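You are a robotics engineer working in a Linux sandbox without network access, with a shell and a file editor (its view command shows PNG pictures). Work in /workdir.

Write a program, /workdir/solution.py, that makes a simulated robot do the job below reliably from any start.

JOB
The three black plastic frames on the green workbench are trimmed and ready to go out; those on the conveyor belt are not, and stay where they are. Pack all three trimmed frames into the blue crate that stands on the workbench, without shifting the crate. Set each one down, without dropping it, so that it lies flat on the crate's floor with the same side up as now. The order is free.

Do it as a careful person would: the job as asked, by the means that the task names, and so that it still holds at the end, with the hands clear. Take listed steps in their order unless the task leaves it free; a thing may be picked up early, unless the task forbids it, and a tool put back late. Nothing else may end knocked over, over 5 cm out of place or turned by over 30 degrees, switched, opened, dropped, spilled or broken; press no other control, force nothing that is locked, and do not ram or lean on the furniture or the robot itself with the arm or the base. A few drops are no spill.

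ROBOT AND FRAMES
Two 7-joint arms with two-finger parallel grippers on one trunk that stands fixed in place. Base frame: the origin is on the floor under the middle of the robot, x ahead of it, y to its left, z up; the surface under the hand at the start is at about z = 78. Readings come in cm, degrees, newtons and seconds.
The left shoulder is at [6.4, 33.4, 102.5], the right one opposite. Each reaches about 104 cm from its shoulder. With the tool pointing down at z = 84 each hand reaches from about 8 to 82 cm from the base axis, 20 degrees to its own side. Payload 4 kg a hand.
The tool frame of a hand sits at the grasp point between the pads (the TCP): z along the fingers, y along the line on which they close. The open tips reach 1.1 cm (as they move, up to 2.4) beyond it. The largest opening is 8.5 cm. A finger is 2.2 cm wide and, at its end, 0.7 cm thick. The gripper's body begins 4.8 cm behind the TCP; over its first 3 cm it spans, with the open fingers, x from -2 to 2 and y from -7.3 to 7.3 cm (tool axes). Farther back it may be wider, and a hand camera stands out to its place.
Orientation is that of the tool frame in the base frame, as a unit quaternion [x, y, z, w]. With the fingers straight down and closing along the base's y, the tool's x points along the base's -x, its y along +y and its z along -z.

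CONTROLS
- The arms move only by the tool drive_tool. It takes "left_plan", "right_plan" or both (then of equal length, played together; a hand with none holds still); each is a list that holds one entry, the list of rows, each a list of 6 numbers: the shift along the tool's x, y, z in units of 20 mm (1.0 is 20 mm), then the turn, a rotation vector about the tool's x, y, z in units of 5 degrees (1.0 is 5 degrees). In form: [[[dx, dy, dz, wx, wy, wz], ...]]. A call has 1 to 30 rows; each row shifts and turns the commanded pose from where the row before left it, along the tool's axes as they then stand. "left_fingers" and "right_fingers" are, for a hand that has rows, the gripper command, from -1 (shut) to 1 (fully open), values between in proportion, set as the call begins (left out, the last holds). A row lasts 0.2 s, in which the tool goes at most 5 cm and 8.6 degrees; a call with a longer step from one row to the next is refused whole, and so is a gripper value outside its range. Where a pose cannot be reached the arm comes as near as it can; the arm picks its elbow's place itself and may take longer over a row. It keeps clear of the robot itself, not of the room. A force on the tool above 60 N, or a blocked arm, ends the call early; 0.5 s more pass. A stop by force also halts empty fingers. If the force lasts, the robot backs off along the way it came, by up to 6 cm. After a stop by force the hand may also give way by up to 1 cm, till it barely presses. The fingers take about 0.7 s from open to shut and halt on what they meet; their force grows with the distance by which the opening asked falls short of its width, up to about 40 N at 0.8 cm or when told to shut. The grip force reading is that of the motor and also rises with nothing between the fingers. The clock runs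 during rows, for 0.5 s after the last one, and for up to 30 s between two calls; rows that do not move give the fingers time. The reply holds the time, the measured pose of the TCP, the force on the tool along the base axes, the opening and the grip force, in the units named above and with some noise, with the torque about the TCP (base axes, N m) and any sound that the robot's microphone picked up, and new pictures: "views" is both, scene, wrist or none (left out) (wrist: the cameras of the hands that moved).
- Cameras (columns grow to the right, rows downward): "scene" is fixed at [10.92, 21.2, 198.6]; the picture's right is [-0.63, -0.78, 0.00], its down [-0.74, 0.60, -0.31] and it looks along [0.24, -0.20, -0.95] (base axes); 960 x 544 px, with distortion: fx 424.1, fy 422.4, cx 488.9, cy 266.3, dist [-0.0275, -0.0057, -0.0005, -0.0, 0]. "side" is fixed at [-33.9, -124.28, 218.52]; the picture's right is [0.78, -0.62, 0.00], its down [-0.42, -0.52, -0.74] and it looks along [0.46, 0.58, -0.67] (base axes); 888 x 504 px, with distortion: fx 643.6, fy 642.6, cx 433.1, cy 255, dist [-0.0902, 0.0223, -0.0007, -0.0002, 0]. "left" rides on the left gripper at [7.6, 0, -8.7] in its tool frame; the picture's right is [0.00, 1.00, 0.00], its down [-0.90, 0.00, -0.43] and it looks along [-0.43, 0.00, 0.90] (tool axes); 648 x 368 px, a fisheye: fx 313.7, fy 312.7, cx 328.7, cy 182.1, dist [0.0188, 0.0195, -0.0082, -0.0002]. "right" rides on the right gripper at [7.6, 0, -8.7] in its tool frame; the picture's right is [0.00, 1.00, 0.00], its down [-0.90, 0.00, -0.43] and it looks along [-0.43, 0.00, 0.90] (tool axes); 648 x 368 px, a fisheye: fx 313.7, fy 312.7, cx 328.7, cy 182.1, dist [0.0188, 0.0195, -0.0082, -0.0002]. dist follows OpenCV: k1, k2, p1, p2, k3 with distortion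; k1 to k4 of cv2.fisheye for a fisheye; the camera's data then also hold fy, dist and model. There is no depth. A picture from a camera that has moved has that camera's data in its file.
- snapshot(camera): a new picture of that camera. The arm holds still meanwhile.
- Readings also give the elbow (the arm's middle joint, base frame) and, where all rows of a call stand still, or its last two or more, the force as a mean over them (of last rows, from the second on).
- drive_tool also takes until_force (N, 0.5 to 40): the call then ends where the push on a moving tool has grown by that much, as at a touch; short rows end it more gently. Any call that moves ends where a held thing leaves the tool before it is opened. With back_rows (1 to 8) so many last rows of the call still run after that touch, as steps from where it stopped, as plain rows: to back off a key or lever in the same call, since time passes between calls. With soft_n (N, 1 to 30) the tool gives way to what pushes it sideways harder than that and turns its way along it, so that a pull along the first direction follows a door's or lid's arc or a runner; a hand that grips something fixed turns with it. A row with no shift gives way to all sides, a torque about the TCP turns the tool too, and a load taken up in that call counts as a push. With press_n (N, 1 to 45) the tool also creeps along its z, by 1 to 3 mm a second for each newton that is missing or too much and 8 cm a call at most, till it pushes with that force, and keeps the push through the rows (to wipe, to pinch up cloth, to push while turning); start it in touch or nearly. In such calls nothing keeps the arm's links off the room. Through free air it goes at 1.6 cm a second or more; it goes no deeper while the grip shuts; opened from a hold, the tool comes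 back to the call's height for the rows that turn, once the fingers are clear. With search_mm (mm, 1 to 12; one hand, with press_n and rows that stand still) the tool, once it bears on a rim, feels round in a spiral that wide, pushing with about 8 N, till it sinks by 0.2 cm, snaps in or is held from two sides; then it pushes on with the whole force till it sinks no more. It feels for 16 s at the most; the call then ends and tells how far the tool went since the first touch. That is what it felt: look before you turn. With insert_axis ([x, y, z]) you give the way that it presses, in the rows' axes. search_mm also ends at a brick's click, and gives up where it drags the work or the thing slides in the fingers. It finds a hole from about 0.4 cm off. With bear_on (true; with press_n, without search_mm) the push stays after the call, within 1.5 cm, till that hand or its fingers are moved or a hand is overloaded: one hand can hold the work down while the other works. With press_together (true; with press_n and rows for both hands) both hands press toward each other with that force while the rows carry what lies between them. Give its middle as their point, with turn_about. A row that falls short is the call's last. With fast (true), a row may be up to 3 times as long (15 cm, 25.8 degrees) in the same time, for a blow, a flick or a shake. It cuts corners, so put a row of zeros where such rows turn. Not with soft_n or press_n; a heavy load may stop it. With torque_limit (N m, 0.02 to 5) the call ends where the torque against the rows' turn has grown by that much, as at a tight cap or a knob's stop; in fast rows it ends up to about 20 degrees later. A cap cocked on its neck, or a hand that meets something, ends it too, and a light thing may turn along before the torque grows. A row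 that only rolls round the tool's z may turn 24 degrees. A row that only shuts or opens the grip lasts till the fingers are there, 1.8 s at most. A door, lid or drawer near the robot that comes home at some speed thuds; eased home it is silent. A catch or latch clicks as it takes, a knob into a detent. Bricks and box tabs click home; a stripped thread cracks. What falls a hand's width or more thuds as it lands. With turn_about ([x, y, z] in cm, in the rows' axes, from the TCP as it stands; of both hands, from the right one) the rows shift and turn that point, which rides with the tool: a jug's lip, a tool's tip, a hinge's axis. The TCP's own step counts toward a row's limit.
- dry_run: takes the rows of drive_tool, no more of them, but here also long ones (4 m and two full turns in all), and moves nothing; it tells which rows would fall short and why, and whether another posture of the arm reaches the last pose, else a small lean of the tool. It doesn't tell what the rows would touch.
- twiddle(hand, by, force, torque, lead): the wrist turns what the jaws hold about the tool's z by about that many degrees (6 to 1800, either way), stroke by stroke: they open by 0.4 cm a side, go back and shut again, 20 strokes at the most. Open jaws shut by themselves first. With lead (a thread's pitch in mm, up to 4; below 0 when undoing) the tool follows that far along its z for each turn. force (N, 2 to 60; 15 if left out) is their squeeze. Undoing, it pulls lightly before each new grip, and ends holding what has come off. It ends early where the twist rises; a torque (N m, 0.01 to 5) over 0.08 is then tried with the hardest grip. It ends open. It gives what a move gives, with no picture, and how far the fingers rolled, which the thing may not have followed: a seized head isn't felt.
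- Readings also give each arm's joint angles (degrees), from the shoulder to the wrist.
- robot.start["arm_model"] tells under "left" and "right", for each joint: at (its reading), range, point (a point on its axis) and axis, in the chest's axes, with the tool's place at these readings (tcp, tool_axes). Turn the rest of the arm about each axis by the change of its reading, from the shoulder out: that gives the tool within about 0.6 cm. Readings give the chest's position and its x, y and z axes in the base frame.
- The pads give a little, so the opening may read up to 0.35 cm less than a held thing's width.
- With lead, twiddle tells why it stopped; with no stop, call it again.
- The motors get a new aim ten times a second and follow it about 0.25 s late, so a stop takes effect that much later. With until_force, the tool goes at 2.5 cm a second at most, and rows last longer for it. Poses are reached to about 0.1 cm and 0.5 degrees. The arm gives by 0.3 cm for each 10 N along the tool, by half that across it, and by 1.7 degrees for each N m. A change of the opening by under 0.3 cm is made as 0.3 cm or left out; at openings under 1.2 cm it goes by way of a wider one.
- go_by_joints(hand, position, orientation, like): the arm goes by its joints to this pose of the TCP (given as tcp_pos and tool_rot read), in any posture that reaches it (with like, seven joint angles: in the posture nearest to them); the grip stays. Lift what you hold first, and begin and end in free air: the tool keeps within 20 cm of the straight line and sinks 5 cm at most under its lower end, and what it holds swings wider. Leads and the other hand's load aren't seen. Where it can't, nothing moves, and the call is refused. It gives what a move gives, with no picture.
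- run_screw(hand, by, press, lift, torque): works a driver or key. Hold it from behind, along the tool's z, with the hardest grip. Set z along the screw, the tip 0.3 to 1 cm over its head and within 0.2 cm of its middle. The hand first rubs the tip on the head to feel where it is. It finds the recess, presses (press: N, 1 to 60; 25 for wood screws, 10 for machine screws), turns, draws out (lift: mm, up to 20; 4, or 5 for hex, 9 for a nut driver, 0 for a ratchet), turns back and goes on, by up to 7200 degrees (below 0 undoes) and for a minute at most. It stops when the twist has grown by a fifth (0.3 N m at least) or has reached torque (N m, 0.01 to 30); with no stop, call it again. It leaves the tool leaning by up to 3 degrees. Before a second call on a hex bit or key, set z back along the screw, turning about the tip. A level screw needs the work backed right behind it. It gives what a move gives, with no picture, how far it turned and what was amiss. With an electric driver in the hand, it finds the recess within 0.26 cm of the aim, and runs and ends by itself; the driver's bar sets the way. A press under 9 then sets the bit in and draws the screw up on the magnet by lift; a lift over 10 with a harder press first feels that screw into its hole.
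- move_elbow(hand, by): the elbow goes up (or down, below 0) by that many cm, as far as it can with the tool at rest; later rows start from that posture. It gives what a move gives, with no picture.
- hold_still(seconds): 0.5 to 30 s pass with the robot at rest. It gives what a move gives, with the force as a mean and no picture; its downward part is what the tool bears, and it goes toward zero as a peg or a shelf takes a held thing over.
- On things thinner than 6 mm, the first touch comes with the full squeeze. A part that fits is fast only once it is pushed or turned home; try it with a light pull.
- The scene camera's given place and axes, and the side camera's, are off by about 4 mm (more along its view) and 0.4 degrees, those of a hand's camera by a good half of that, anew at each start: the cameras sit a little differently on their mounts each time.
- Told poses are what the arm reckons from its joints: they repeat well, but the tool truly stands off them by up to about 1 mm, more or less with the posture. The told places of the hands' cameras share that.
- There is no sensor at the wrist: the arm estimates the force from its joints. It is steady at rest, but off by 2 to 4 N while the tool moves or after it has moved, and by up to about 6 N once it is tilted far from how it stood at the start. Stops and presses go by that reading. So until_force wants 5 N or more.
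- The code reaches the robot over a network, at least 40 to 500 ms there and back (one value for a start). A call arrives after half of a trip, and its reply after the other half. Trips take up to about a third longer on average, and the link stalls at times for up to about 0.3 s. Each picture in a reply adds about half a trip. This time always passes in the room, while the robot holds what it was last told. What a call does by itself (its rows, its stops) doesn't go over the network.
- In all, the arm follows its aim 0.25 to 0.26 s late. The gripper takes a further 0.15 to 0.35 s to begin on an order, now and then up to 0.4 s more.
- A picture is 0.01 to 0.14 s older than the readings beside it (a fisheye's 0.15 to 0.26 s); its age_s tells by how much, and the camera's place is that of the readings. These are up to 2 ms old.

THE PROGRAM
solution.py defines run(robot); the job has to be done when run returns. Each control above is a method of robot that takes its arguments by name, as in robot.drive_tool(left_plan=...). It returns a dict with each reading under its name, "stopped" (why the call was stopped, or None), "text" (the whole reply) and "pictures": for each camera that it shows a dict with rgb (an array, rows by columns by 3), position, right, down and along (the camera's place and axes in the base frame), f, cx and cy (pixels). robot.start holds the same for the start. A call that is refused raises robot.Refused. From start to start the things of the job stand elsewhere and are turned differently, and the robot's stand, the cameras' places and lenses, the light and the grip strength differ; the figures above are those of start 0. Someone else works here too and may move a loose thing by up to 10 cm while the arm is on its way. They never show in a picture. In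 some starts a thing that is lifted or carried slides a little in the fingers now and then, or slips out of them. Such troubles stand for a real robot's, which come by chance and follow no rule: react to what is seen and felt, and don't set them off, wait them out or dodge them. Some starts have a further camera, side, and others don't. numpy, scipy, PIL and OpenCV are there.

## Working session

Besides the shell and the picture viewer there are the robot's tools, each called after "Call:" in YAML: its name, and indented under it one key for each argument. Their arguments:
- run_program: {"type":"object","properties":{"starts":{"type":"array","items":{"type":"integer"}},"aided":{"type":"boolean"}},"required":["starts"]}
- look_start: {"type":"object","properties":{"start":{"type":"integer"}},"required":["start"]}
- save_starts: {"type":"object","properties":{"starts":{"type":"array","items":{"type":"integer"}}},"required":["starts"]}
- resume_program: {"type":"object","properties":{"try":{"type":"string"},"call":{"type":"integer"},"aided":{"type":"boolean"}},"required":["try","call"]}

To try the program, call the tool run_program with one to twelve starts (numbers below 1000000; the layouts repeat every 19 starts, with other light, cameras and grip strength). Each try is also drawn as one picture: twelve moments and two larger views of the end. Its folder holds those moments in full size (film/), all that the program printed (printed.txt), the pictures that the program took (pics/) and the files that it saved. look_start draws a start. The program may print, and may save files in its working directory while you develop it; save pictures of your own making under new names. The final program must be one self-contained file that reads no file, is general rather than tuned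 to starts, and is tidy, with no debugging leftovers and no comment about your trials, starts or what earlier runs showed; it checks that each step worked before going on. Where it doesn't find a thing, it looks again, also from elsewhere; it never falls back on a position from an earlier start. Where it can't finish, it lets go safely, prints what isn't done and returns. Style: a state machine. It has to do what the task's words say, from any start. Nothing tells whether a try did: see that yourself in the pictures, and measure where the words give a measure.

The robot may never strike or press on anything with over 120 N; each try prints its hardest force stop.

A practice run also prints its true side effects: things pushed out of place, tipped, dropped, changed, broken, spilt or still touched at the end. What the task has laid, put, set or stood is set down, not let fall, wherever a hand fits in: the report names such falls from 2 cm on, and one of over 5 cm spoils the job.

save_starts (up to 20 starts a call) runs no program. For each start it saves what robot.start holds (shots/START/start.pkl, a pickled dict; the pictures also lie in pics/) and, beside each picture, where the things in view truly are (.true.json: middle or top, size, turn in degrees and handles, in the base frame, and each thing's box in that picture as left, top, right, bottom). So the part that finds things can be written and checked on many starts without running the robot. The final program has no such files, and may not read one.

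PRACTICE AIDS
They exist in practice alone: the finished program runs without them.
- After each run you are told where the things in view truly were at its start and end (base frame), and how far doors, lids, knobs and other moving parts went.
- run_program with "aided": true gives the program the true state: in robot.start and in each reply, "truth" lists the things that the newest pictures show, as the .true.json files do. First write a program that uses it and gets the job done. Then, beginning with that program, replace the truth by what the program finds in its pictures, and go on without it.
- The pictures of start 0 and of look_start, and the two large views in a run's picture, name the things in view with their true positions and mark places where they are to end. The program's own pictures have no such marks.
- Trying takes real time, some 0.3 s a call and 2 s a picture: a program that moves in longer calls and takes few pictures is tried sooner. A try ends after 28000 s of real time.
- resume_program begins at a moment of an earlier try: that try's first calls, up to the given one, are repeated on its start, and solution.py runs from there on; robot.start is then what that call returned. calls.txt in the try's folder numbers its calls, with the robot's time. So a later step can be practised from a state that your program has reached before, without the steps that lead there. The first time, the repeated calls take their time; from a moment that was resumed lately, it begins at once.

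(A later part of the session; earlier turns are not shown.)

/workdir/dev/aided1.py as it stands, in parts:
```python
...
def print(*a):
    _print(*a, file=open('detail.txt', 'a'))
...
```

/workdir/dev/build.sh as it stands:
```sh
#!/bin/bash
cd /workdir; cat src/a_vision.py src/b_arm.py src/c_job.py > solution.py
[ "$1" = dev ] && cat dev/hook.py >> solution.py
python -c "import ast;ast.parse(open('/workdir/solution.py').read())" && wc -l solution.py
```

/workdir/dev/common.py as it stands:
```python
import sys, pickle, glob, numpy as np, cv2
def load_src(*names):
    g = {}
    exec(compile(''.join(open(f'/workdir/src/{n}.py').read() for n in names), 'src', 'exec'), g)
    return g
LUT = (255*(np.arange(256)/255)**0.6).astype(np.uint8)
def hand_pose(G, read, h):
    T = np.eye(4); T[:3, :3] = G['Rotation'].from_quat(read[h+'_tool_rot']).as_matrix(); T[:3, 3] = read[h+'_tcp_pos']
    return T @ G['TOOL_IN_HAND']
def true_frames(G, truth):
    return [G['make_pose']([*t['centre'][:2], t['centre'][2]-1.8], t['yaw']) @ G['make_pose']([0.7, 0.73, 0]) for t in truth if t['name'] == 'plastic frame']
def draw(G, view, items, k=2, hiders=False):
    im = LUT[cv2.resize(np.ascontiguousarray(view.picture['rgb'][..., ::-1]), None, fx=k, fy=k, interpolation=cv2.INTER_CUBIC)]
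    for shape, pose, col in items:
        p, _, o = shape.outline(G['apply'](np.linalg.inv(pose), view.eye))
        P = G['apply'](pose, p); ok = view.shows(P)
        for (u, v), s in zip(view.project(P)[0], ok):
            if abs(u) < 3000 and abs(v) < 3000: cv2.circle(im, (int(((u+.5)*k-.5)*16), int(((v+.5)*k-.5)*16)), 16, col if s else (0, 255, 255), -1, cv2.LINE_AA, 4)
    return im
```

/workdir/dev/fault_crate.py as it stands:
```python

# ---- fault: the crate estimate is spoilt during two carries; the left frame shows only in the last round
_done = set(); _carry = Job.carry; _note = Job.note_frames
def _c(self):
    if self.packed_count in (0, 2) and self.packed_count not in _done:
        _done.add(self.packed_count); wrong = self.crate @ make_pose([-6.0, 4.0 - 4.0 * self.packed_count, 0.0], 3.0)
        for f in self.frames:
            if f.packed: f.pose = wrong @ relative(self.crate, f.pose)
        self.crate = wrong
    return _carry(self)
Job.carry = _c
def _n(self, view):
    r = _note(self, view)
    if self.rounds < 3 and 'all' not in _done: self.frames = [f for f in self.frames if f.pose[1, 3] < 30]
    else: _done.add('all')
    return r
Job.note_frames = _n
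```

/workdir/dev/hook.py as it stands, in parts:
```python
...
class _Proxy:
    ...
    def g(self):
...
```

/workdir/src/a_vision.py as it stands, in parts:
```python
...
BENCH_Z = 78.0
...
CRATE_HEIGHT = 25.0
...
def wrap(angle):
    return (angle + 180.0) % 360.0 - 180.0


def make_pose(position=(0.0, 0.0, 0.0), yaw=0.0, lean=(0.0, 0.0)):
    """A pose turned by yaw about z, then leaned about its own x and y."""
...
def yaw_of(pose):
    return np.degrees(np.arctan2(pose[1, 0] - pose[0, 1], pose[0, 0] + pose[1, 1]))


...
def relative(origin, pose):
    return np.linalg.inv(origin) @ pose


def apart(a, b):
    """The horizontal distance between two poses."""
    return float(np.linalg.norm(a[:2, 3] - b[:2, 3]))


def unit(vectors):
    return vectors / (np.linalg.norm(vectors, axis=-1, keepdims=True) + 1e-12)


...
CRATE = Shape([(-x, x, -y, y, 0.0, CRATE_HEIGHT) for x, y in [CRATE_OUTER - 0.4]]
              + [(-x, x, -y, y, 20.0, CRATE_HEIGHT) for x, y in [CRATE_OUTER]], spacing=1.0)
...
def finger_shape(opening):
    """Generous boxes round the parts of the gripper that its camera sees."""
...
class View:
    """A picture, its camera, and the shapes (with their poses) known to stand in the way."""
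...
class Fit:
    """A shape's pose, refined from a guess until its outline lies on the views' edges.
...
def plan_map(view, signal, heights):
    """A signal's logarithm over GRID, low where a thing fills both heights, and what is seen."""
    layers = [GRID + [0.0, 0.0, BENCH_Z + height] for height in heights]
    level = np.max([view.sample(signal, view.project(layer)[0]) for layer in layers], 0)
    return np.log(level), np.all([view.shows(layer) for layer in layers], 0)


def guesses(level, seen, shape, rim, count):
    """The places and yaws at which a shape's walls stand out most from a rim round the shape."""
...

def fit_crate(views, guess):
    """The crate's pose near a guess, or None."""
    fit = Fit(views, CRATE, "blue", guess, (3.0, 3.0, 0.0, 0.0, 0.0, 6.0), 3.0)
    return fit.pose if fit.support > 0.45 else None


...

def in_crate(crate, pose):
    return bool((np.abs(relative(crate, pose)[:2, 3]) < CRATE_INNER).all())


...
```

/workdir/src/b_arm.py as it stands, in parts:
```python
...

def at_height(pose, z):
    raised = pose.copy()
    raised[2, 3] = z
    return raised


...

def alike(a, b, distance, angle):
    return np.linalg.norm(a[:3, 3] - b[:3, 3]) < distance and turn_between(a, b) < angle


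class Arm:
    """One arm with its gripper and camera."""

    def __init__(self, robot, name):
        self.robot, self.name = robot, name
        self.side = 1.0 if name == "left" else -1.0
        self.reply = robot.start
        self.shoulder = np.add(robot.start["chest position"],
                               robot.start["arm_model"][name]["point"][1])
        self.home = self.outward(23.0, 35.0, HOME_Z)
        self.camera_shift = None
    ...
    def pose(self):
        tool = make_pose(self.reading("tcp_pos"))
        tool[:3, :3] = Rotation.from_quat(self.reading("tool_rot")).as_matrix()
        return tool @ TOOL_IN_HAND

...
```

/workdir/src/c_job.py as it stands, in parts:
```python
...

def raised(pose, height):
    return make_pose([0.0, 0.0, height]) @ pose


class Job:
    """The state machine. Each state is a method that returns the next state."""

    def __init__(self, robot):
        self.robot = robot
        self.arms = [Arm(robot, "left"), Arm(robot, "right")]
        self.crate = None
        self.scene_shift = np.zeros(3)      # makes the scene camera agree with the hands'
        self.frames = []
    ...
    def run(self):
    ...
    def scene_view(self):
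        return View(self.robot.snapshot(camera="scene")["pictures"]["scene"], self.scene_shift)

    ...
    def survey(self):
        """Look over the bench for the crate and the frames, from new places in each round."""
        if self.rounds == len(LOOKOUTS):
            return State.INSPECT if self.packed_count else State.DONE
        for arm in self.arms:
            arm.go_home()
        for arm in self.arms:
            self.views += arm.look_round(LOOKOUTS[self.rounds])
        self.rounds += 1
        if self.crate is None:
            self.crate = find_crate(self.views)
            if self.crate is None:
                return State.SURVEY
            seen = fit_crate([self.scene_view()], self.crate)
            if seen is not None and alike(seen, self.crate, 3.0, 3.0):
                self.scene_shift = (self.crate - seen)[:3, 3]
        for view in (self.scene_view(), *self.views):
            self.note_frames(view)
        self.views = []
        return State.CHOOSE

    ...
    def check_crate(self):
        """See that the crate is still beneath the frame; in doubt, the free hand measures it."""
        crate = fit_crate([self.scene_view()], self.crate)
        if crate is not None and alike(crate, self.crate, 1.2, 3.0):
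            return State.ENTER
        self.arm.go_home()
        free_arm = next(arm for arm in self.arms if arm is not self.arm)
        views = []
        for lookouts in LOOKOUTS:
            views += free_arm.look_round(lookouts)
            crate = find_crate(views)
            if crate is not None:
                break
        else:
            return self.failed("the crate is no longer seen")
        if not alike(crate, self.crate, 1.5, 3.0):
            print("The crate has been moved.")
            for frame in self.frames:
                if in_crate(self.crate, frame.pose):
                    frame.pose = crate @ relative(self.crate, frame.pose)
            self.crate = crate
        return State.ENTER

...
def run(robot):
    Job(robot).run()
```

```bash
cd /workdir && for s in 7 17; do grep  "survey\|check_crate\|release\|   !\|choose" runs/017_start$s/detail.txt | grep -v "changed by as" | cut -c1-330; echo; done
```

```text
46.3 survey -> CHOOSE #8 [47.36, 0.4, 78.0, 0.16, 0.0, 0.0] [ 1.  -0.2  0. ] [[29.62, -42.85, 78.0, -148.93], [53.96, -41.61, 78.0, -78.37]]
46.3 choose -> CALIBRATE #8 right (0.3, 180.0) [-4.   0.   0.6]
136.2 check_crate -> ENTER #24 held [0.28, -0.0, -3.41, -180.0, -0.0, 0.17] 1.19 41.8
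160.4 release -> CHOOSE #26 [43.42, -0.02, 78.6, 179.85, 0.0, 0.0] err [-0.12, -0.01, -0.0, -0.15]
160.4 choose -> HOVER #26 right (0.3, 0.0) [ -4.  -16.5   0.6]
195.2 check_crate -> ENTER #33 held [-0.34, 0.0, -3.45, 0.0, 0.0, 1.25] 1.19 42.1
215.8 release -> CHOOSE #35 [43.34, -15.12, 78.6, 0.19, 0.0, 0.0] err [0.14, 0.15, -0.0, 0.19]
215.8 choose -> SURVEY #35 right (0.3, 0.0) [ -4.  -16.5   0.6]
255.5 survey -> CHOOSE #44 [47.29, 0.57, 78.0, 0.01, 0.0, 0.0] [ 1.  -0.2  0. ] [[43.4, -0.03, 78.6, 179.71], [43.37, -15.06, 78.6, -0.12]]
255.5 choose -> SURVEY #44 right (0.3, 0.0) [ -4.  -16.5   0.6]
303.6 survey -> CHOOSE #53 [47.29, 0.57, 78.0, 0.01, 0.0, 0.0] [ 1.  -0.2  0. ] [[43.32, -0.15, 78.6, 179.83], [43.2, -15.0, 78.6, 0.12], [41.75, 44.92, 78.0, -103.21]]
316.0 choose -> CALIBRATE #53 left (0.3, 180.0) [-4.  16.5  0.6]
376.0 check_crate -> ENTER #65 held [0.53, 0.0, -3.11, -180.0, 0.0, -1.34] 1.19 41.6
431.2 choose -> HOVER #70 left (0.3, 180.0) [-4.  16.5  0.6]
486.4 check_crate -> ENTER #81 held [0.38, 0.0, -3.14, -180.0, 0.0, -1.19] 1.19 41.6
541.5 choose -> HOVER #86 left (0.3, 180.0) [-4.  16.5  0.6]
595.1 check_crate -> ENTER #96 held [0.6, 0.0, -3.19, -180.0, 0.0, -0.74] 1.19 41.3
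650.5 choose -> HOVER #101 left (0.3, 180.0) [-4.  16.5  0.6]
705.0 check_crate -> ENTER #111 held [0.57, 0.0, -3.11, -180.0, 0.0, -0.59] 1.19 41.9
760.8 choose -> HOVER #116 left (0.3, 180.0) [-4.  16.5  0.6]
813.9 check_crate -> ENTER #126 held [0.46, 0.0, -3.22, -180.0, 0.0, -0.49] 1.19 41.5
871.2 choose -> HOVER #131 left (0.3, 180.0) [-4.  16.5  0.6]
924.2 check_crate -> ENTER #141 held [0.48, 0.0, -3.19, -180.0, 0.0, -0.23] 1.19 41.8
981.6 choose -> SURVEY #146 left (0.3, 180.0) [-4.  16.5  0.6]
981.6 survey -> INSPECT #146 [39.46, -8.2, 78.0, -89.88, 0.0, 0.0] [ 1.  -0.2  0. ] [[38.74, -4.23, 78.6, 89.93], [23.89, -4.13, 78.6, -89.77], [42.1, 46.32, 78.0, -98.12]]
997.0 choose -> HOVER #150 left (0.3, 180.0) [ -4.  -16.5   0.6]
1070.5 check_crate -> ENTER #164 held [0.51, 0.0, -3.14, -180.0, -0.0, -0.03] 1.19 42.2
1133.5 choose -> HOVER #169 right (0.3, 0.0) [ -4.  -16.5   0.6]
1163.6 check_crate -> ENTER #176 held [-0.44, 0.0, -3.51, 0.0, 0.0, 0.18] 1.19 42.0
1184.4 release -> CHOOSE #178 [43.51, -15.7, 78.6, 0.45, 0.0, 0.0] err [0.11, 0.17, -0.0, 0.45]
1184.4 choose -> SURVEY #178 right (0.3, 0.0) [ -4.  -16.5   0.6]
1224.3 survey -> CHOOSE #187 [47.31, -0.16, 78.0, 0.16, 0.0, 0.0] [ 1.  -0.2  0. ] [[54.53, 3.51, 78.6, 88.59], [43.5, -15.74, 78.6, 0.17], [42.23, 46.44, 78.0, -98.24], [39.53, 3.67, 78.6, -89.48]]
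1224.3 choose -> SURVEY #187 right (0.3, 0.0) [ -4.  -16.5   0.6]
1271.5 survey -> CHOOSE #196 [47.31, -0.16, 78.0, 0.16, 0.0, 0.0] [ 1.  -0.2  0. ] [[54.53, 3.51, 78.6, 88.59], [43.33, -15.58, 78.6, 0.42], [42.1, 46.43, 78.0, -98.33], [39.5, 3.64, 78.6, -89.48]]
1271.5 choose -> SURVEY #196 right (0.3, 0.0) [ -4.  -16.5   0.6]
1271.5 survey -> INSPECT #196 [47.31, -0.16, 78.0, 0.16, 0.0, 0.0] [ 1.  -0.2  0. ] [[54.53, 3.51, 78.6, 88.59], [43.33, -15.58, 78.6, 0.42], [42.1, 46.43, 78.0, -98.33], [39.5, 3.64, 78.6, -89.48]]
1303.5 choose -> HOVER #200 left (0.3, 0.0) [-4.   0.   0.6]
1338.0 check_crate -> ENTER #207 held [-0.38, -0.0, -3.21, 0.0, 0.0, 0.23] 1.19 41.9
1359.0 release -> CHOOSE #209 [43.31, 0.67, 78.6, -0.01, 0.0, 0.0] err [0.11, 0.24, -0.0, -0.01]
1359.0 choose -> SURVEY #209 left (0.3, 0.0) [-4.   0.   0.6]
1398.2 survey -> CHOOSE #218 [47.31, -0.16, 78.0, 0.16, 0.0, 0.0] [ 1.  -0.2  0. ] [[54.53, 3.51, 78.6, 88.59], [43.53, -15.76, 78.6, 0.17], [42.21, 46.45, 78.0, -98.2], [43.34, 0.48, 78.6, 0.2]]
1398.2 choose -> SURVEY #218 left (0.3, 0.0) [-4.   0.   0.6]
1447.7 survey -> CHOOSE #227 [47.31, -0.16, 78.0, 0.16, 0.0, 0.0] [ 1.  -0.2  0. ] [[54.53, 3.51, 78.6, 88.59], [43.36, -15.59, 78.6, 0.37], [42.09, 46.45, 78.0, -98.32], [43.3, 0.48, 78.6, 0.13]]
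1447.7 choose -> SURVEY #227 left (0.3, 0.0) [-4.   0.   0.6]
1447.7 survey -> INSPECT #227 [47.31, -0.16, 78.0, 0.16, 0.0, 0.0] [ 1.  -0.2  0. ] [[54.53, 3.51, 78.6, 88.59], [43.36, -15.59, 78.6, 0.37], [42.09, 46.45, 78.0, -98.32], [43.3, 0.48, 78.6, 0.13]]

49.6 survey -> CHOOSE #8 [57.07, -4.57, 78.0, -0.05, 0.0, 0.0] [-0.8  0.2  0. ] [[65.86, -52.5, 78.0, -90.53], [45.13, -50.85, 78.0, -118.73]]
49.6 choose -> CALIBRATE #8 right (0.3, 180.0) [-4.   0.   0.6]
118.1 check_crate -> ENTER #21 held [0.24, 0.0, -3.31, -180.0, 0.0, 0.14] 1.19 23.1
141.0 release -> CHOOSE #23 [53.18, -5.08, 78.6, 179.92, 0.0, 0.0] err [-0.08, -0.15, -0.0, -0.08]
141.0 choose -> HOVER #23 right (0.3, 0.0) [ -4.  -16.5   0.6]
175.0 check_crate -> ENTER #30 held [-0.41, -0.0, -3.34, 0.0, 0.0, 0.64] 1.19 22.7
194.0 release -> CHOOSE #32 [53.34, -20.03, 78.6, 0.1, 0.0, 0.0] err [0.14, 0.24, -0.0, 0.1]
194.0 choose -> SURVEY #32 right (0.3, 0.0) [ -4.  -16.5   0.6]
230.0 survey -> CHOOSE #41 [57.15, -4.5, 78.0, 0.21, 0.0, 0.0] [-0.8  0.2  0. ] [[53.32, -20.0, 78.6, 0.18], [53.17, -5.08, 78.6, 179.95]]
230.0 choose -> SURVEY #41 right (0.3, 0.0) [ -4.  -16.5   0.6]
274.1 survey -> CHOOSE #50 [57.15, -4.5, 78.0, 0.21, 0.0, 0.0] [-0.8  0.2  0. ] [[53.12, -20.08, 78.6, 0.1], [53.2, -5.02, 78.6, 179.88], [46.18, 41.77, 78.0, -144.43]]
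286.2 choose -> CALIBRATE #50 left (0.3, 180.0) [-4.  16.5  0.6]
338.8 check_crate -> ENTER #62 held [0.49, 0.0, -3.21, -180.0, 0.0, -0.41] 1.19 23.4
361.4 release -> CHOOSE #64 [52.95, 10.93, 78.6, 179.95, 0.0, 0.0] err [-0.15, -0.16, -0.0, -0.05]
361.4 choose -> INSPECT #64 left (0.3, 180.0) [-4.  16.5  0.6]
```

```bash
cd /workdir/dev && cat > t19.py <<'EOF'
from common import *
G = load_src('a_vision'); globals().update(G)
L=pickle.load(open('/workdir/runs/017_start7/log.pkl','rb'))
print([(i,l['tag'],l['cam']) for i,l in enumerate(L[58:66],58)])
mk=lambda l: View(l['pic'],hiders=[] if l['cam']=='scene' else [(finger_shape(l['read'][l['cam']+'_finger_gap']), hand_pose(G,l['read'],l['cam']))])
vs=[mk(l) for l in L[62:65]]
maps = [plan_map(view, "blue", (1.0, CRATE_HEIGHT - 1.0)) for view in vs]
count = np.sum([seen for _, seen in maps], 0)
level = np.sum([level * seen for level, seen in maps], 0) / np.maximum(count, 1)
F=lambda vs,g: Fit(vs, CRATE, "blue", g, (3.0, 3.0, 0.0, 0.0, 0.0, 6.0), 3.0)
for p,y in guesses(level,count>0,CRATE,5.0,5)+[((47,0),0)]:
    f=F(vs,make_pose([*p,78],y)); print(p,y,'->',f.pose[:2,3].round(1),round(yaw_of(f.pose),1),round(f.support,2),round(f.shown,2))
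W=make_pose([39.46,-8.2,78],-89.88); T=make_pose([47,0,78])
ims=[draw(G,v,[(CRATE,W,(0,0,255)),(CRATE,T,(0,255,0))],k=1) for v in vs]
ims.append(cv2.resize(draw(G,mk(L[61]),[(CRATE,W,(0,0,255)),(CRATE,T,(0,255,0))],k=1),(648,368)))
cv2.imwrite('m1.png',np.vstack([np.hstack(ims[:2]),np.hstack(ims[2:])]))
EOF
python t19.py
```

```text
[(58, 'lift', 'left'), (59, 'lift', 'left'), (60, 'carry', 'left'), (61, 'check_crate', 'scene'), (62, 'check_crate', 'right'), (63, 'check_crate', 'right'), (64, 'check_crate', 'right'), (65, 'enter', 'left')]
[ 39.  -23.5] -67.5 -> [39.5 -8.1] -89.9 0.78 0.27
[ 47. -24.] 0.0 -> [ 47.5 -21.9] -0.2 0.03 0.33
[ 40.5 -14. ] -105.0 -> [39.5 -8.1] -89.9 0.77 0.27
[ 59.5 -11.5] -52.5 -> [55.3 -7.4] -44.4 0.02 0.28
[44.5 -7. ] -112.5 -> [46.1 -4.1] -115.0 0.08 0.26
(47, 0) 0 -> [47.4 -0.1] 0.3 0.96 0.25
```

View /workdir/dev/m1.png

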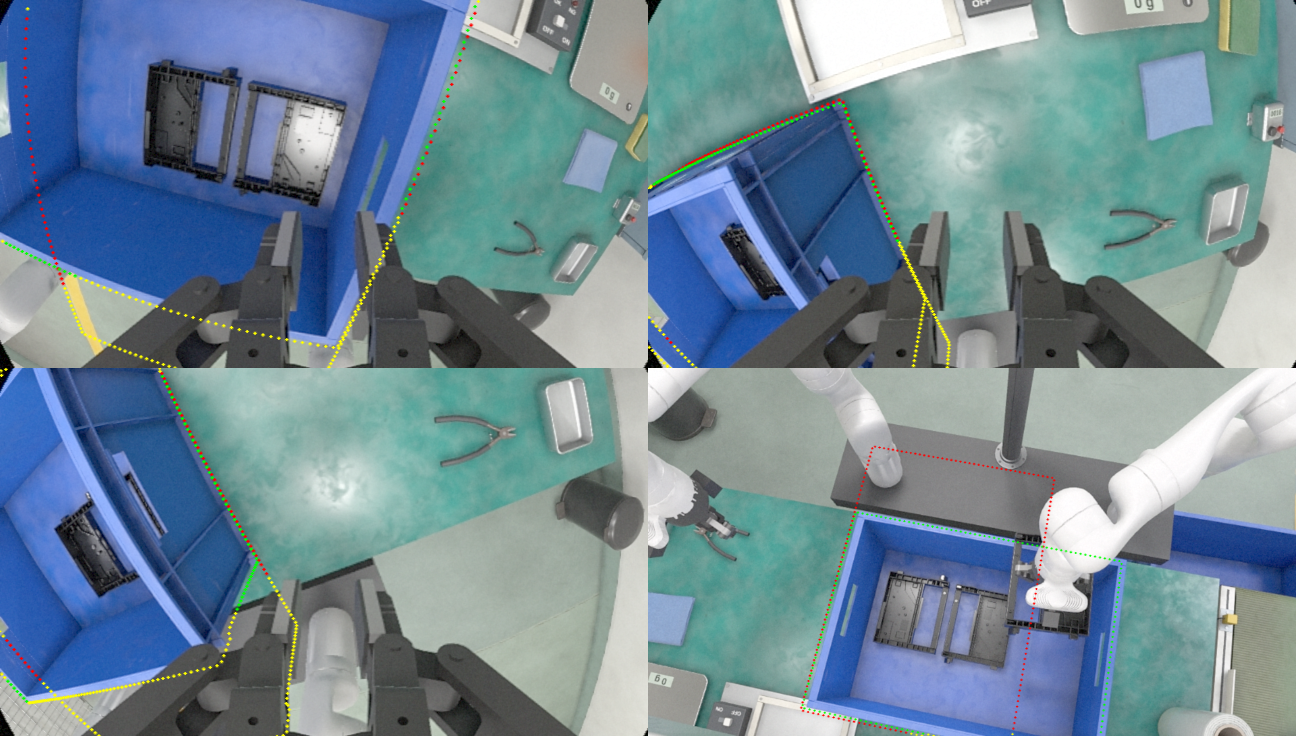

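```bash
cd /workdir/dev && cat > t20.py <<'EOF'
from common import *
from multiprocessing import Pool
G = load_src('a_vision'); globals().update(G)
mk=lambda l: View(l['pic'],hiders=[] if l['cam']=='scene' else [(finger_shape(l['read'][l['cam']+'_finger_gap']), hand_pose(G,l['read'],l['cam']))])
F=lambda vs,g: Fit(vs, CRATE, "blue", g, (3.0, 3.0, 0.0, 0.0, 0.0, 6.0), 3.0)
def one(run):
    L = pickle.load(open(run+'/log.pkl', 'rb')); rng=np.random.default_rng(2)
    cr = [t for l in L for t in l['truth'] if t['name']=='blue crate'][0]; cr = cr.get('top', cr.get('centre')); C=make_pose([*cr[:2],78])
    vs=[mk(l) for l in L[:6]]
    maps = [plan_map(view, "blue", (1.0, CRATE_HEIGHT - 1.0)) for view in vs]
    count = np.sum([seen for _, seen in maps], 0)
    level = np.sum([level * seen for level, seen in maps], 0) / np.maximum(count, 1)
    out=[run[-11:]]
    for p,y in guesses(level,count>0,CRATE,5.0,4):
        f=F(vs,make_pose([*p,78],wrap(2*y)/2)); out.append(f"g({p[0]-cr[0]:.0f},{p[1]-cr[1]:.0f},{wrap(2*y)/2:.0f})->{apart(f.pose,C):.1f}:{f.support:.2f}")
    worst=max(F(vs,C@make_pose([8*a,8*b,0],90)).support for a in(-1,1) for b in (-1,1)); out.append(f'rot {worst:.2f}')
    for half in (vs[:3],vs[3:]):
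        t=F(half,C); errs=[]
        for k in range(3):
            a=rng.uniform(0,6.28); last=C@make_pose([10*np.cos(a),10*np.sin(a),0],rng.uniform(-5,5))
            fs=[F(half,last@make_pose([x,y,0])) for x in(-7,0,7) for y in(-7,0,7)]; b=max(fs,key=lambda f:f.support); errs.append(round(apart(b.pose,C),1))
            fl=max([f.support for f in fs if apart(f.pose,C)>2],default=0)
        out.append(f'| {t.support:.2f} {errs} f{fl:.2f}')
    return ' '.join(out)
runs=sorted(glob.glob('/workdir/runs/01[4567]_*'))
with Pool(2) as p: print('\n'.join(p.map(one,runs)))
EOF
time OMP_NUM_THREADS=1 python t20.py
```

```text
/014_start1 g(0,0,0)->0.4:0.93 g(-0,8,0)->0.4:0.93 g(-0,-8,0)->0.4:0.93 g(-8,0,0)->11.7:0.00 rot 0.44 | 0.89 [0.7, 0.7, 0.7] f0.09 | 0.93 [0.3, 0.3, 0.3] f0.02
014_start14 g(-0,0,0)->0.5:0.87 g(-1,8,0)->0.5:0.87 g(-1,-8,0)->0.5:0.87 g(-8,0,0)->9.3:0.01 rot 0.42 | 0.90 [0.5, 0.5, 0.5] f0.10 | 0.76 [0.5, 0.5, 0.5] f0.02
/015_start2 g(0,0,0)->0.7:0.64 g(8,0,0)->0.7:0.64 g(-8,4,-15)->0.5:0.34 g(-0,8,0)->0.7:0.64 rot 0.43 | 0.90 [0.6, 0.6, 0.6] f0.10 | 0.91 [1.1, 1.1, 1.1] f0.01
/015_start3 g(0,0,0)->0.3:0.87 g(-0,8,0)->0.3:0.87 g(-8,0,0)->6.9:0.01 g(-1,-8,0)->0.3:0.87 rot 0.41 | 0.89 [0.3, 0.2, 0.2] f0.02 | 0.85 [0.3, 0.3, 0.3] f0.01
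/015_start4 g(-1,0,0)->0.1:0.81 g(-9,0,0)->5.6:0.00 g(-2,8,0)->0.1:0.81 g(-3,-8,-8)->0.1:0.81 rot 0.41 | 0.92 [0.1, 0.1, 0.1] f0.01 | 0.73 [0.2, 0.3, 0.3] f0.01
/016_start2 g(0,0,0)->0.6:0.57 g(8,0,0)->0.6:0.58 g(-8,4,-15)->0.5:0.42 g(-0,8,0)->0.6:0.57 rot 0.43 | 0.91 [0.6, 0.6, 0.6] f0.10 | 0.90 [1.1, 1.1, 1.1] f0.01
/016_start5 g(-0,0,0)->0.3:0.62 g(-8,0,0)->4.2:0.00 g(-2,8,8)->0.3:0.62 g(-2,-8,-8)->0.3:0.64 rot 0.42 | 0.87 [0.6, 0.5, 0.6] f0.01 | 0.70 [0.5, 0.5, 0.5] f0.02
017_start17 g(-1,0,0)->0.4:0.80 g(-9,0,0)->11.3:0.00 g(-2,8,0)->0.4:0.80 g(-3,-8,-8)->0.4:0.81 rot 0.42 | 0.91 [0.5, 0.5, 0.5] f0.03 | 0.62 [0.4, 0.4, 0.4] f0.01
/017_start7 g(-0,0,0)->0.5:0.81 g(8,0,0)->0.5:0.81 g(-0,-8,0)->0.5:0.82 g(-0,8,0)->0.5:0.80 rot 0.44 | 0.96 [0.7, 0.7, 0.7] f0.04 | 0.95 [0.4, 0.4, 0.4] f0.01
real	0m19.201s
user	0m33.450s
sys	0m0.734s
```

```bash
cd /workdir/dev && cat > t21.py <<'EOF'
from common import *
from multiprocessing import Pool
G = load_src('a_vision'); globals().update(G)
mk=lambda l: View(l['pic'],hiders=[] if l['cam']=='scene' else [(finger_shape(l['read'][l['cam']+'_finger_gap']), hand_pose(G,l['read'],l['cam']))])
def one(run):
    L = pickle.load(open(run+'/log.pkl', 'rb'))
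    cr = [t for l in L for t in l['truth'] if t['name']=='blue crate'][0]; cr = cr.get('top', cr.get('centre')); C=make_pose([*cr[:2],78])
    vs=[mk(l) for l in L[:6]]; out=[run[-11:]]
    for reach in (3,5):
        F=lambda vs,g: Fit(vs, CRATE, "blue", g, (3.0, 3.0, 0.0, 0.0, 0.0, 6.0), reach)
        for v in (vs[:3],vs[3:],vs,[mk(L[6])]):
            f=F(v,C); d=(f.pose-C)[:2,3]; out.append(f'({d[0]:+.1f},{d[1]:+.1f}):{f.support:.2f}')
        out.append('rot %.2f |'%max(F(vs,C@make_pose([8*a,8*b,0],90)).support for a in(-1,1) for b in (-1,1)))
    return ' '.join(out)
runs=sorted(glob.glob('/workdir/runs/01[4567]_*'))
with Pool(2) as p: print('\n'.join(p.map(one,runs)))
L = pickle.load(open('/workdir/runs/016_start2/log.pkl', 'rb'))
ims=[draw(G,mk(l),[(CRATE,make_pose([47,5,78]),(0,0,255))],k=1) for l in L[:6]]
cv2.imwrite('m1.png',np.vstack([np.hstack(ims[:3]),np.hstack(ims[3:])]))
EOF
OMP_NUM_THREADS=1 python t21.py
```

```text
/014_start1 (+0.0,+0.7):0.89 (+0.0,+0.3):0.93 (+0.1,+0.4):0.93 (+0.0,+0.3):0.82 rot 0.44 | (+0.0,+0.7):0.93 (+0.0,+0.3):0.93 (+0.1,+0.4):0.96 (+0.1,+0.3):0.91 rot 0.43 |
014_start14 (-0.2,+0.4):0.90 (-0.2,+0.4):0.76 (-0.2,+0.4):0.87 (+0.3,+0.4):0.96 rot 0.42 | (-0.2,+0.4):0.94 (-0.2,+0.5):0.93 (-0.2,+0.4):0.95 (+0.3,+0.4):0.97 rot 0.43 |
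/015_start2 (+0.6,+0.2):0.90 (+1.1,+0.1):0.91 (+0.7,+0.2):0.64 (-0.3,-1.1):0.97 rot 0.43 | (+0.6,+0.2):0.93 (+1.0,+0.1):0.95 (+0.7,+0.2):0.96 (-0.3,-1.1):0.97 rot 0.44 |
/015_start3 (+0.2,+0.2):0.89 (+0.1,+0.3):0.85 (+0.1,+0.2):0.87 (+0.1,-0.6):0.97 rot 0.41 | (+0.2,+0.2):0.92 (+0.1,+0.3):0.93 (+0.1,+0.2):0.94 (+0.1,-0.6):0.97 rot 0.43 |
/015_start4 (-0.0,+0.1):0.92 (-0.1,-0.2):0.73 (-0.1,-0.0):0.81 (+0.5,+0.5):0.97 rot 0.41 | (-0.0,+0.1):0.96 (-0.1,-0.2):0.76 (-0.0,-0.0):0.86 (+0.5,+0.5):0.97 rot 0.42 |
/016_start2 (+0.6,+0.3):0.91 (+1.1,+0.1):0.90 (+0.6,+0.2):0.57 (-0.3,-1.1):0.97 rot 0.43 | (+0.6,+0.2):0.93 (+1.1,+0.1):0.95 (+0.7,+0.2):0.96 (-0.3,-1.1):0.97 rot 0.44 |
/016_start5 (-0.4,+0.3):0.87 (+0.4,+0.2):0.70 (-0.1,+0.3):0.62 (+0.0,+0.2):0.97 rot 0.42 | (-0.4,+0.3):0.90 (+0.4,+0.3):0.75 (-0.0,+0.3):0.84 (+0.0,+0.2):0.97 rot 0.43 |
017_start17 (+0.2,+0.5):0.91 (-0.0,+0.4):0.62 (+0.1,+0.4):0.80 (+0.8,+0.2):0.92 rot 0.42 | (+0.2,+0.5):0.96 (+0.0,+0.4):0.76 (+0.1,+0.4):0.86 (+0.8,+0.2):0.98 rot 0.43 |
/017_start7 (+0.3,+0.6):0.96 (+0.4,-0.0):0.95 (+0.4,+0.4):0.81 (-0.6,+0.6):0.73 rot 0.44 | (+0.3,+0.6):0.97 (+0.4,-0.0):0.96 (+0.4,+0.3):0.98 (-0.6,+0.7):0.97 rot 0.44 |
```

View /workdir/dev/m1.png

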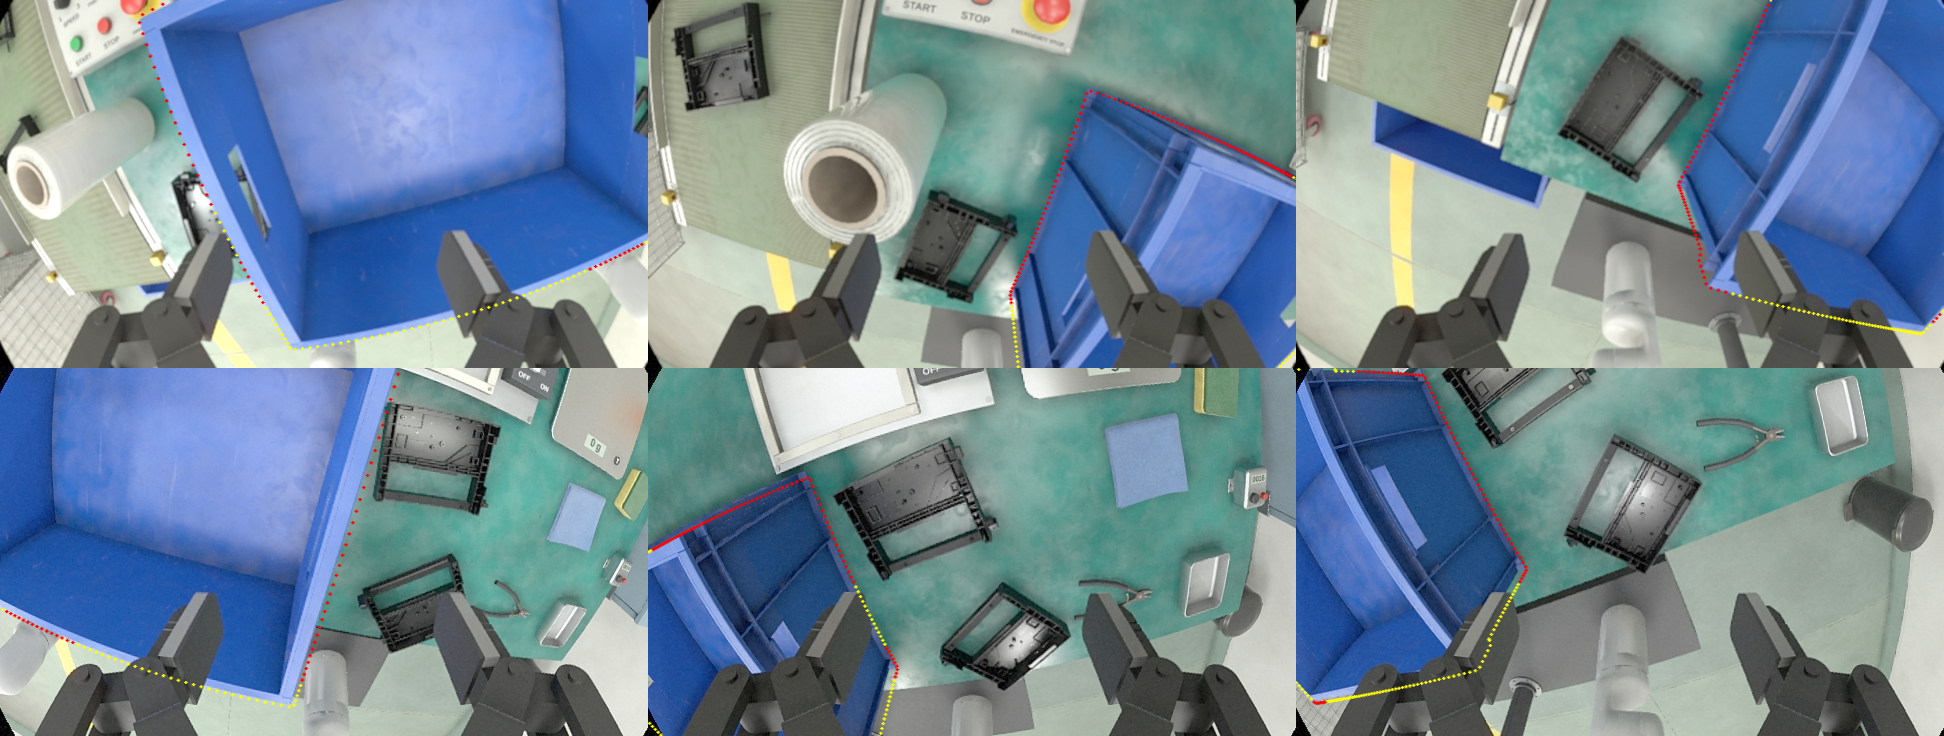

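```bash
cd /workdir && python - <<'EOF'
pa,pb,pc='src/a_vision.py','src/b_arm.py','src/c_job.py'
A,B,C=(open(p).read() for p in (pa,pb,pc))
a=A.index("def fit_crate("); b=A.index("def in_crate(")
A=A[:a]+'''def fit_crate(views, starts):
    """The crate's pose that fits best, starting from each of several guesses, or None."""
    fits = [Fit(views, CRATE, "blue", guess, (3.0, 3.0, 0.0, 0.0, 0.0, 6.0), 5.0)
            for guess in starts]
    best = max(fits, key=lambda fit: fit.support, default=None)
    return best.pose if best is not None and best.support > 0.55 else None


def find_crate(views):
    """The crate's pose, with its x pointing away from the robot, or None."""
    maps = [plan_map(view, "blue", (1.0, CRATE_HEIGHT - 1.0)) for view in views]
    count = np.sum([seen for _, seen in maps], 0)
    level = np.sum([level * seen for level, seen in maps], 0) / np.maximum(count, 1)
    return fit_crate(views, [make_pose([*place, BENCH_Z], wrap(2 * yaw) / 2)
                             for place, yaw in guesses(level, count > 0, CRATE, 5.0, 4)])


def locate_crate(views, last):
    """The crate's pose, if it may have been shifted from the last one known, or None."""
    crate = fit_crate(views, [last @ make_pose([x, y, 0.0])
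                              for x, y in itertools.product((0.0, -7.0, 7.0), repeat=2)])
    return crate if crate is not None and alike(crate, last, 15.0, 30.0) else None


'''+A[b:]
a=B.index("def at_height("); b=B.index("class Arm:")
B=B[:a]+B[b:]
a=C.index("def raised("); b=C.index("class Job:")
C=C[:a]+C[b:]
A=A.replace('''def unit(vectors):''','''def alike(a, b, distance, angle):
    turn = np.degrees(Rotation.from_matrix(relative(a, b)[:3, :3]).magnitude())
    return np.linalg.norm(a[:3, 3] - b[:3, 3]) < distance and turn < angle


def raised(pose, height):
    return make_pose([0.0, 0.0, height]) @ pose


def at_height(pose, z):
    return raised(pose, z - pose[2, 3])


def unit(vectors):''')
C=C.replace("seen = fit_crate([self.scene_view()], self.crate)","seen = fit_crate([self.scene_view()], [self.crate])")
C=C.replace("crate = fit_crate([self.scene_view()], self.crate)","crate = fit_crate([self.scene_view()], [self.crate])")
C=C.replace("            crate = find_crate(views)\n","            crate = locate_crate(views, self.crate)\n")
for p,s in ((pa,A),(pb,B),(pc,C)): open(p,'w').write(s)
EOF
grep -n "turn_between" src/*.py; dev/build.sh dev; cat dev/fault_crate.py >> solution.py
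```

```text
1096 solution.py
```

Call:
run_program:
  starts: [7,21,8]
  aided: true

```text
start 7: the program ran to its end; ended at 396 s after 181 calls; force stops 0; side effects: none; picture: runs/018_start7/film.png
truly, at the start (base frame, cm): plastic frame middle [52.8, -41.2, 79.8], turned -78.0 degrees; blue crate top [47.0, 0.0, 78.6], turned -90.0 degrees; plastic frame middle [29.6, -41.9, 79.8], turned -149.0 degrees; plastic frame middle [41.6, 45.5, 79.8], turned -103.0 degrees; blue crate middle [47.0, 0.0, 90.5], turned -90.0 degrees; emergency stop knob middle [74.8, 37.5, 86.0], slid to 0.0 (shut 0.0, open 0.7); stretch film roll middle [58.0, 51.0, 90.5], turned -90.0 degrees
truly, at the end (base frame, cm): plastic frame middle [42.5, -15.9, 80.4], turned 0.0 degrees; blue crate top [47.0, 0.0, 78.6], turned -90.0 degrees; plastic frame middle [44.0, 0.6, 80.4], turned 180.0 degrees; plastic frame middle [43.9, 16.4, 80.4], turned -180.0 degrees; stretch film roll middle [58.0, 51.0, 90.5], turned -90.0 degrees
truly, parts that move: emergency stop knob slides from 0 (shut) to 7 (open) mm: 0 at the start, 0 to 0 on the way, 0 at the end; stop button slides from 0 (shut) to 4 (open) mm: -0 at the start, -0 to -0 on the way, -0 at the end; start button slides from 0 (shut) to 4 (open) mm: -0 at the start, -0 to -0 on the way, -0 at the end; direction switch turns from -45 (shut) to 45 (open) degrees: -45 at the start, -45 to -45 on the way, -45 at the end; speed dial turns from -130 (shut) to 130 (open) degrees: 0 at the start, 0 to 0 on the way, 0 at the end; eye switch turns from -45 (shut) to 45 (open) degrees: -45 at the start, -45 to -45 on the way, -45 at the end; main switch turns from -45 (shut) to 45 (open) degrees: -45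 at the start, -45 to -45 on the way, -45 at the end; gauge switch slides from 0 (shut) to 18 (open) mm: 0 at the start, 0 to 0 on the way, 0 at the end
The crate has been moved.
The crate has been moved.
All 3 frames lie flat in the crate.

start 21: the program ran to its end; ended at 446 s after 195 calls; force stops 0; side effects: none; picture: runs/018_start21/film.png
truly, at the start (base frame, cm): plastic frame middle [56.6, -37.9, 79.8], turned 99.0 degrees; blue crate top [47.0, 5.0, 78.6], turned -90.0 degrees; plastic frame middle [30.0, -44.3, 79.8], turned -51.0 degrees; plastic frame middle [36.9, 45.5, 79.8], turned 168.0 degrees; blue crate middle [47.0, 5.0, 90.5], turned -90.0 degrees; emergency stop knob middle [74.8, 42.5, 86.0], slid to 0.0 (shut 0.0, open 0.7); gauge switch middle [76.0, -46.2, 83.3], slid to 0.0 (shut 0.0, open 1.8)
truly, at the end (base frame, cm): plastic frame middle [43.8, 5.4, 80.4], turned 180.0 degrees; blue crate top [47.0, 5.0, 78.6], turned -90.0 degrees; plastic frame middle [42.7, 21.9, 80.4], turned 0.0 degrees; plastic frame middle [44.4, -11.7, 80.4], turned -179.0 degrees; stretch film roll middle [58.0, 56.0, 90.5], turned -90.0 degrees; black nipper handle middle [36.3, -64.9, 78.5], turned to 20.0 degrees (shut 0.0, open 20.0); sprue nippers middle [32.1, -65.2, 78.5], turned -90.0 degrees
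truly, parts that move: emergency stop knob slides from 0 (shut) to 7 (open) mm: 0 at the start, 0 to 0 on the way, 0 at the end; gauge switch slides from 0 (shut) to 18 (open) mm: 0 at the start, 0 to 0 on the way, 0 at the end; black nipper handle turns from 0 (shut) to 20 (open) degrees: 20 at the start, 20 to 20 on the way, 20 at the end; stop button slides from 0 (shut) to 4 (open) mm: -0 at the start, -0 to -0 on the way, -0 at the end; start button slides from 0 (shut) to 4 (open) mm: -0 at the start, -0 to -0 on the way, -0 at the end; direction switch turns from -45 (shut) to 45 (open) degrees: -45 at the start, -45 to -45 on the way, -45 at the end; eye switch turns from -45 (shut) to 45 (open) degrees: -45 at the start, -45 to -45 on the way, -45 at the end; bench lamp switch turns from -12 (shut) to 12 (open) degrees: 12 at the start, 12 to 12 on the way, 12 at the end
right hand: the frame has moved
The crate has been moved.
The crate has been moved.
All 3 frames lie flat in the crate.

start 8: the program ran to its end; ended at 407 s after 211 calls; force stops 0; side effects: none; picture: runs/018_start8/film.png
truly, at the start (base frame, cm): plastic frame middle [64.8, -62.7, 79.8], turned -101.0 degrees; blue crate top [57.0, -5.0, 78.6], turned -90.0 degrees; plastic frame middle [38.9, -46.6, 79.8], turned 41.0 degrees; plastic frame middle [51.5, 34.7, 79.8], turned 7.0 degrees; blue crate middle [57.0, -5.0, 90.5], turned -90.0 degrees
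truly, at the end (base frame, cm): plastic frame middle [52.5, -20.9, 80.4], turned 0.0 degrees; blue crate top [57.0, -5.0, 78.6], turned -90.0 degrees; plastic frame middle [52.6, -4.4, 80.4], turned 0.0 degrees; plastic frame middle [52.3, 11.3, 80.4], turned 0.0 degrees; stretch film roll middle [68.0, 46.0, 90.5], turned -90.0 degrees
truly, parts that move: start button slides from 0 (shut) to 4 (open) mm: -0 at the start, -0 to -0 on the way, -0 at the end; stop button slides from 0 (shut) to 4 (open) mm: -0 at the start, -0 to -0 on the way, -0 at the end; emergency stop knob slides from 0 (shut) to 7 (open) mm: 0 at the start, 0 to 0 on the way, 0 at the end; speed dial turns from -130 (shut) to 130 (open) degrees: 0 at the start, 0 to 0 on the way, 0 at the end; direction switch turns from -45 (shut) to 45 (open) degrees: -45 at the start, -45 to -45 on the way, -45 at the end; eye switch turns from -45 (shut) to 45 (open) degrees: -45 at the start, -45 to -45 on the way, -45 at the end; gauge switch slides from 0 (shut) to 18 (open) mm: 0 at the start, 0 to 0 on the way, 0 at the end; black nipper handle turns from 0 (shut) to 20 (open) degrees: 20 at the start, 20 to 20 on the way, 20 at the end
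right hand: the frame has moved
The crate has been moved.
left hand: something is in the way beside the frame
The crate has been moved.
All 3 frames lie flat in the crate.
```

```bash
cd /workdir && for s in 7 21 8; do grep  "survey\|check_crate\|release\|   !" runs/018_start$s/detail.txt | grep -v "changed by as" | cut -c1-230; echo; done
```

```text
51.6 survey -> CHOOSE #8 [47.35, 0.35, 78.0, 0.16, 0.0, 0.0] [ 1.  -0.4  0. ] [[29.64, -42.84, 78.0, -148.92], [53.95, -41.61, 78.0, -78.32]]
122.8 check_crate -> ENTER #20 held [0.29, 0.0, -3.34, -180.0, 0.0, 0.2] 1.19 41.9
146.0 release -> CHOOSE #22 [43.44, 0.01, 78.6, 179.76, 0.0, 0.0] err [-0.14, -0.14, -0.0, -0.24]
180.5 check_crate -> ENTER #29 held [-0.34, 0.0, -3.43, 0.0, 0.0, 0.39] 1.19 42.3
200.9 release -> CHOOSE #31 [43.3, -15.07, 78.6, -0.12, 0.0, 0.0] err [0.1, 0.1, -0.0, -0.12]
242.8 survey -> CHOOSE #40 [47.28, 0.57, 78.0, -0.16, 0.0, 0.0] [ 1.  -0.4  0. ] [[43.45, -0.13, 78.6, 179.66], [43.37, -15.08, 78.6, -0.3]]
292.0 survey -> CHOOSE #49 [47.28, 0.57, 78.0, -0.16, 0.0, 0.0] [ 1.  -0.4  0. ] [[43.37, -0.15, 78.6, 179.73], [43.16, -14.92, 78.6, -0.37], [41.76, 44.91, 78.0, -103.21]]
362.9 check_crate -> ENTER #61 held [0.48, 0.0, -3.15, -180.0, 0.0, -0.99] 1.19 41.6
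385.3 release -> CHOOSE #63 [43.24, 15.73, 78.6, -179.93, 0.0, 0.0] err [-0.04, -0.06, -0.0, 0.07]

54.9 survey -> CHOOSE #8 [47.54, 5.33, 78.0, 0.09, 0.0, 0.0] [0.6 0.6 0. ] [[56.17, -37.08, 78.0, 98.63], [31.65, -44.2, 78.0, -50.75]]
157.5 check_crate -> ENTER #24 held [-0.34, -0.0, -2.96, 0.0, 0.0, 1.05] 1.2 37.9
182.5 release -> CHOOSE #26 [43.45, 22.75, 78.6, -0.18, 0.0, 0.0] err [0.05, 0.12, -0.0, -0.18]
219.0 check_crate -> ENTER #33 held [0.29, 0.0, -3.09, 180.0, -0.0, -0.16] 1.2 37.7
239.5 release -> CHOOSE #35 [43.31, 4.64, 78.6, 179.8, 0.0, 0.0] err [-0.21, 0.03, -0.0, -0.2]
282.3 survey -> CHOOSE #44 [47.4, 5.47, 78.0, -0.17, 0.0, 0.0] [0.6 0.6 0. ] [[43.32, 4.64, 78.6, -179.99], [43.39, 23.03, 78.6, -0.28], [11.42, -39.14, 78.0, 0.31]]
332.9 survey -> CHOOSE #53 [47.4, 5.47, 78.0, -0.17, 0.0, 0.0] [0.6 0.6 0. ] [[43.1, 4.56, 78.6, 179.63], [43.65, 22.98, 78.6, -0.24], [11.42, -39.14, 78.0, 0.31], [35.75, 44.95, 78.0, 168.39]]
409.4 check_crate -> ENTER #65 held [0.45, 0.0, -3.07, -180.0, 0.0, 0.06] 1.2 37.3
434.9 release -> CHOOSE #67 [43.87, -12.45, 78.6, -179.61, 0.0, 0.0] err [-0.15, 0.01, -0.0, -0.61]

47.0 survey -> CHOOSE #8 [57.26, -4.6, 78.0, 0.14, 0.0, 0.0] [-0.1 -0.   0. ] [[65.92, -63.1, 78.0, -100.82], [39.46, -45.25, 78.0, 41.09]]
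137.2 check_crate -> ENTER #26 held [-0.39, -0.0, -3.49, 0.0, 0.0, -0.18] 1.2 22.7
158.9 release -> CHOOSE #28 [53.59, -3.54, 78.6, -0.32, 0.0, 0.0] err [0.29, 0.13, -0.0, -0.32]
193.9 check_crate -> ENTER #36 held [-0.27, 0.0, -3.34, 0.0, 0.0, -0.83] 1.2 23.1
212.9 release -> CHOOSE #38 [53.57, -20.05, 78.6, 0.21, 0.0, 0.0] err [0.37, 0.12, -0.0, 0.21]
247.9 survey -> CHOOSE #47 [57.24, -4.42, 78.0, 0.09, 0.0, 0.0] [-0.1 -0.   0. ] [[53.59, -20.08, 78.6, 0.19], [53.58, -3.65, 78.6, -0.12]]
294.0 survey -> CHOOSE #56 [57.24, -4.42, 78.0, 0.09, 0.0, 0.0] [-0.1 -0.   0. ] [[53.51, -20.09, 78.6, 0.23], [53.52, -3.65, 78.6, -0.07], [52.12, 36.2, 78.0, 6.74]]
375.6 check_crate -> ENTER #70 held [1.25, 0.0, -3.5, 0.0, 0.0, 0.09] 1.2 22.8
397.2 release -> CHOOSE #72 [53.21, 12.12, 78.6, -0.15, 0.0, 0.0] err [0.21, 0.09, -0.0, -0.15]
```

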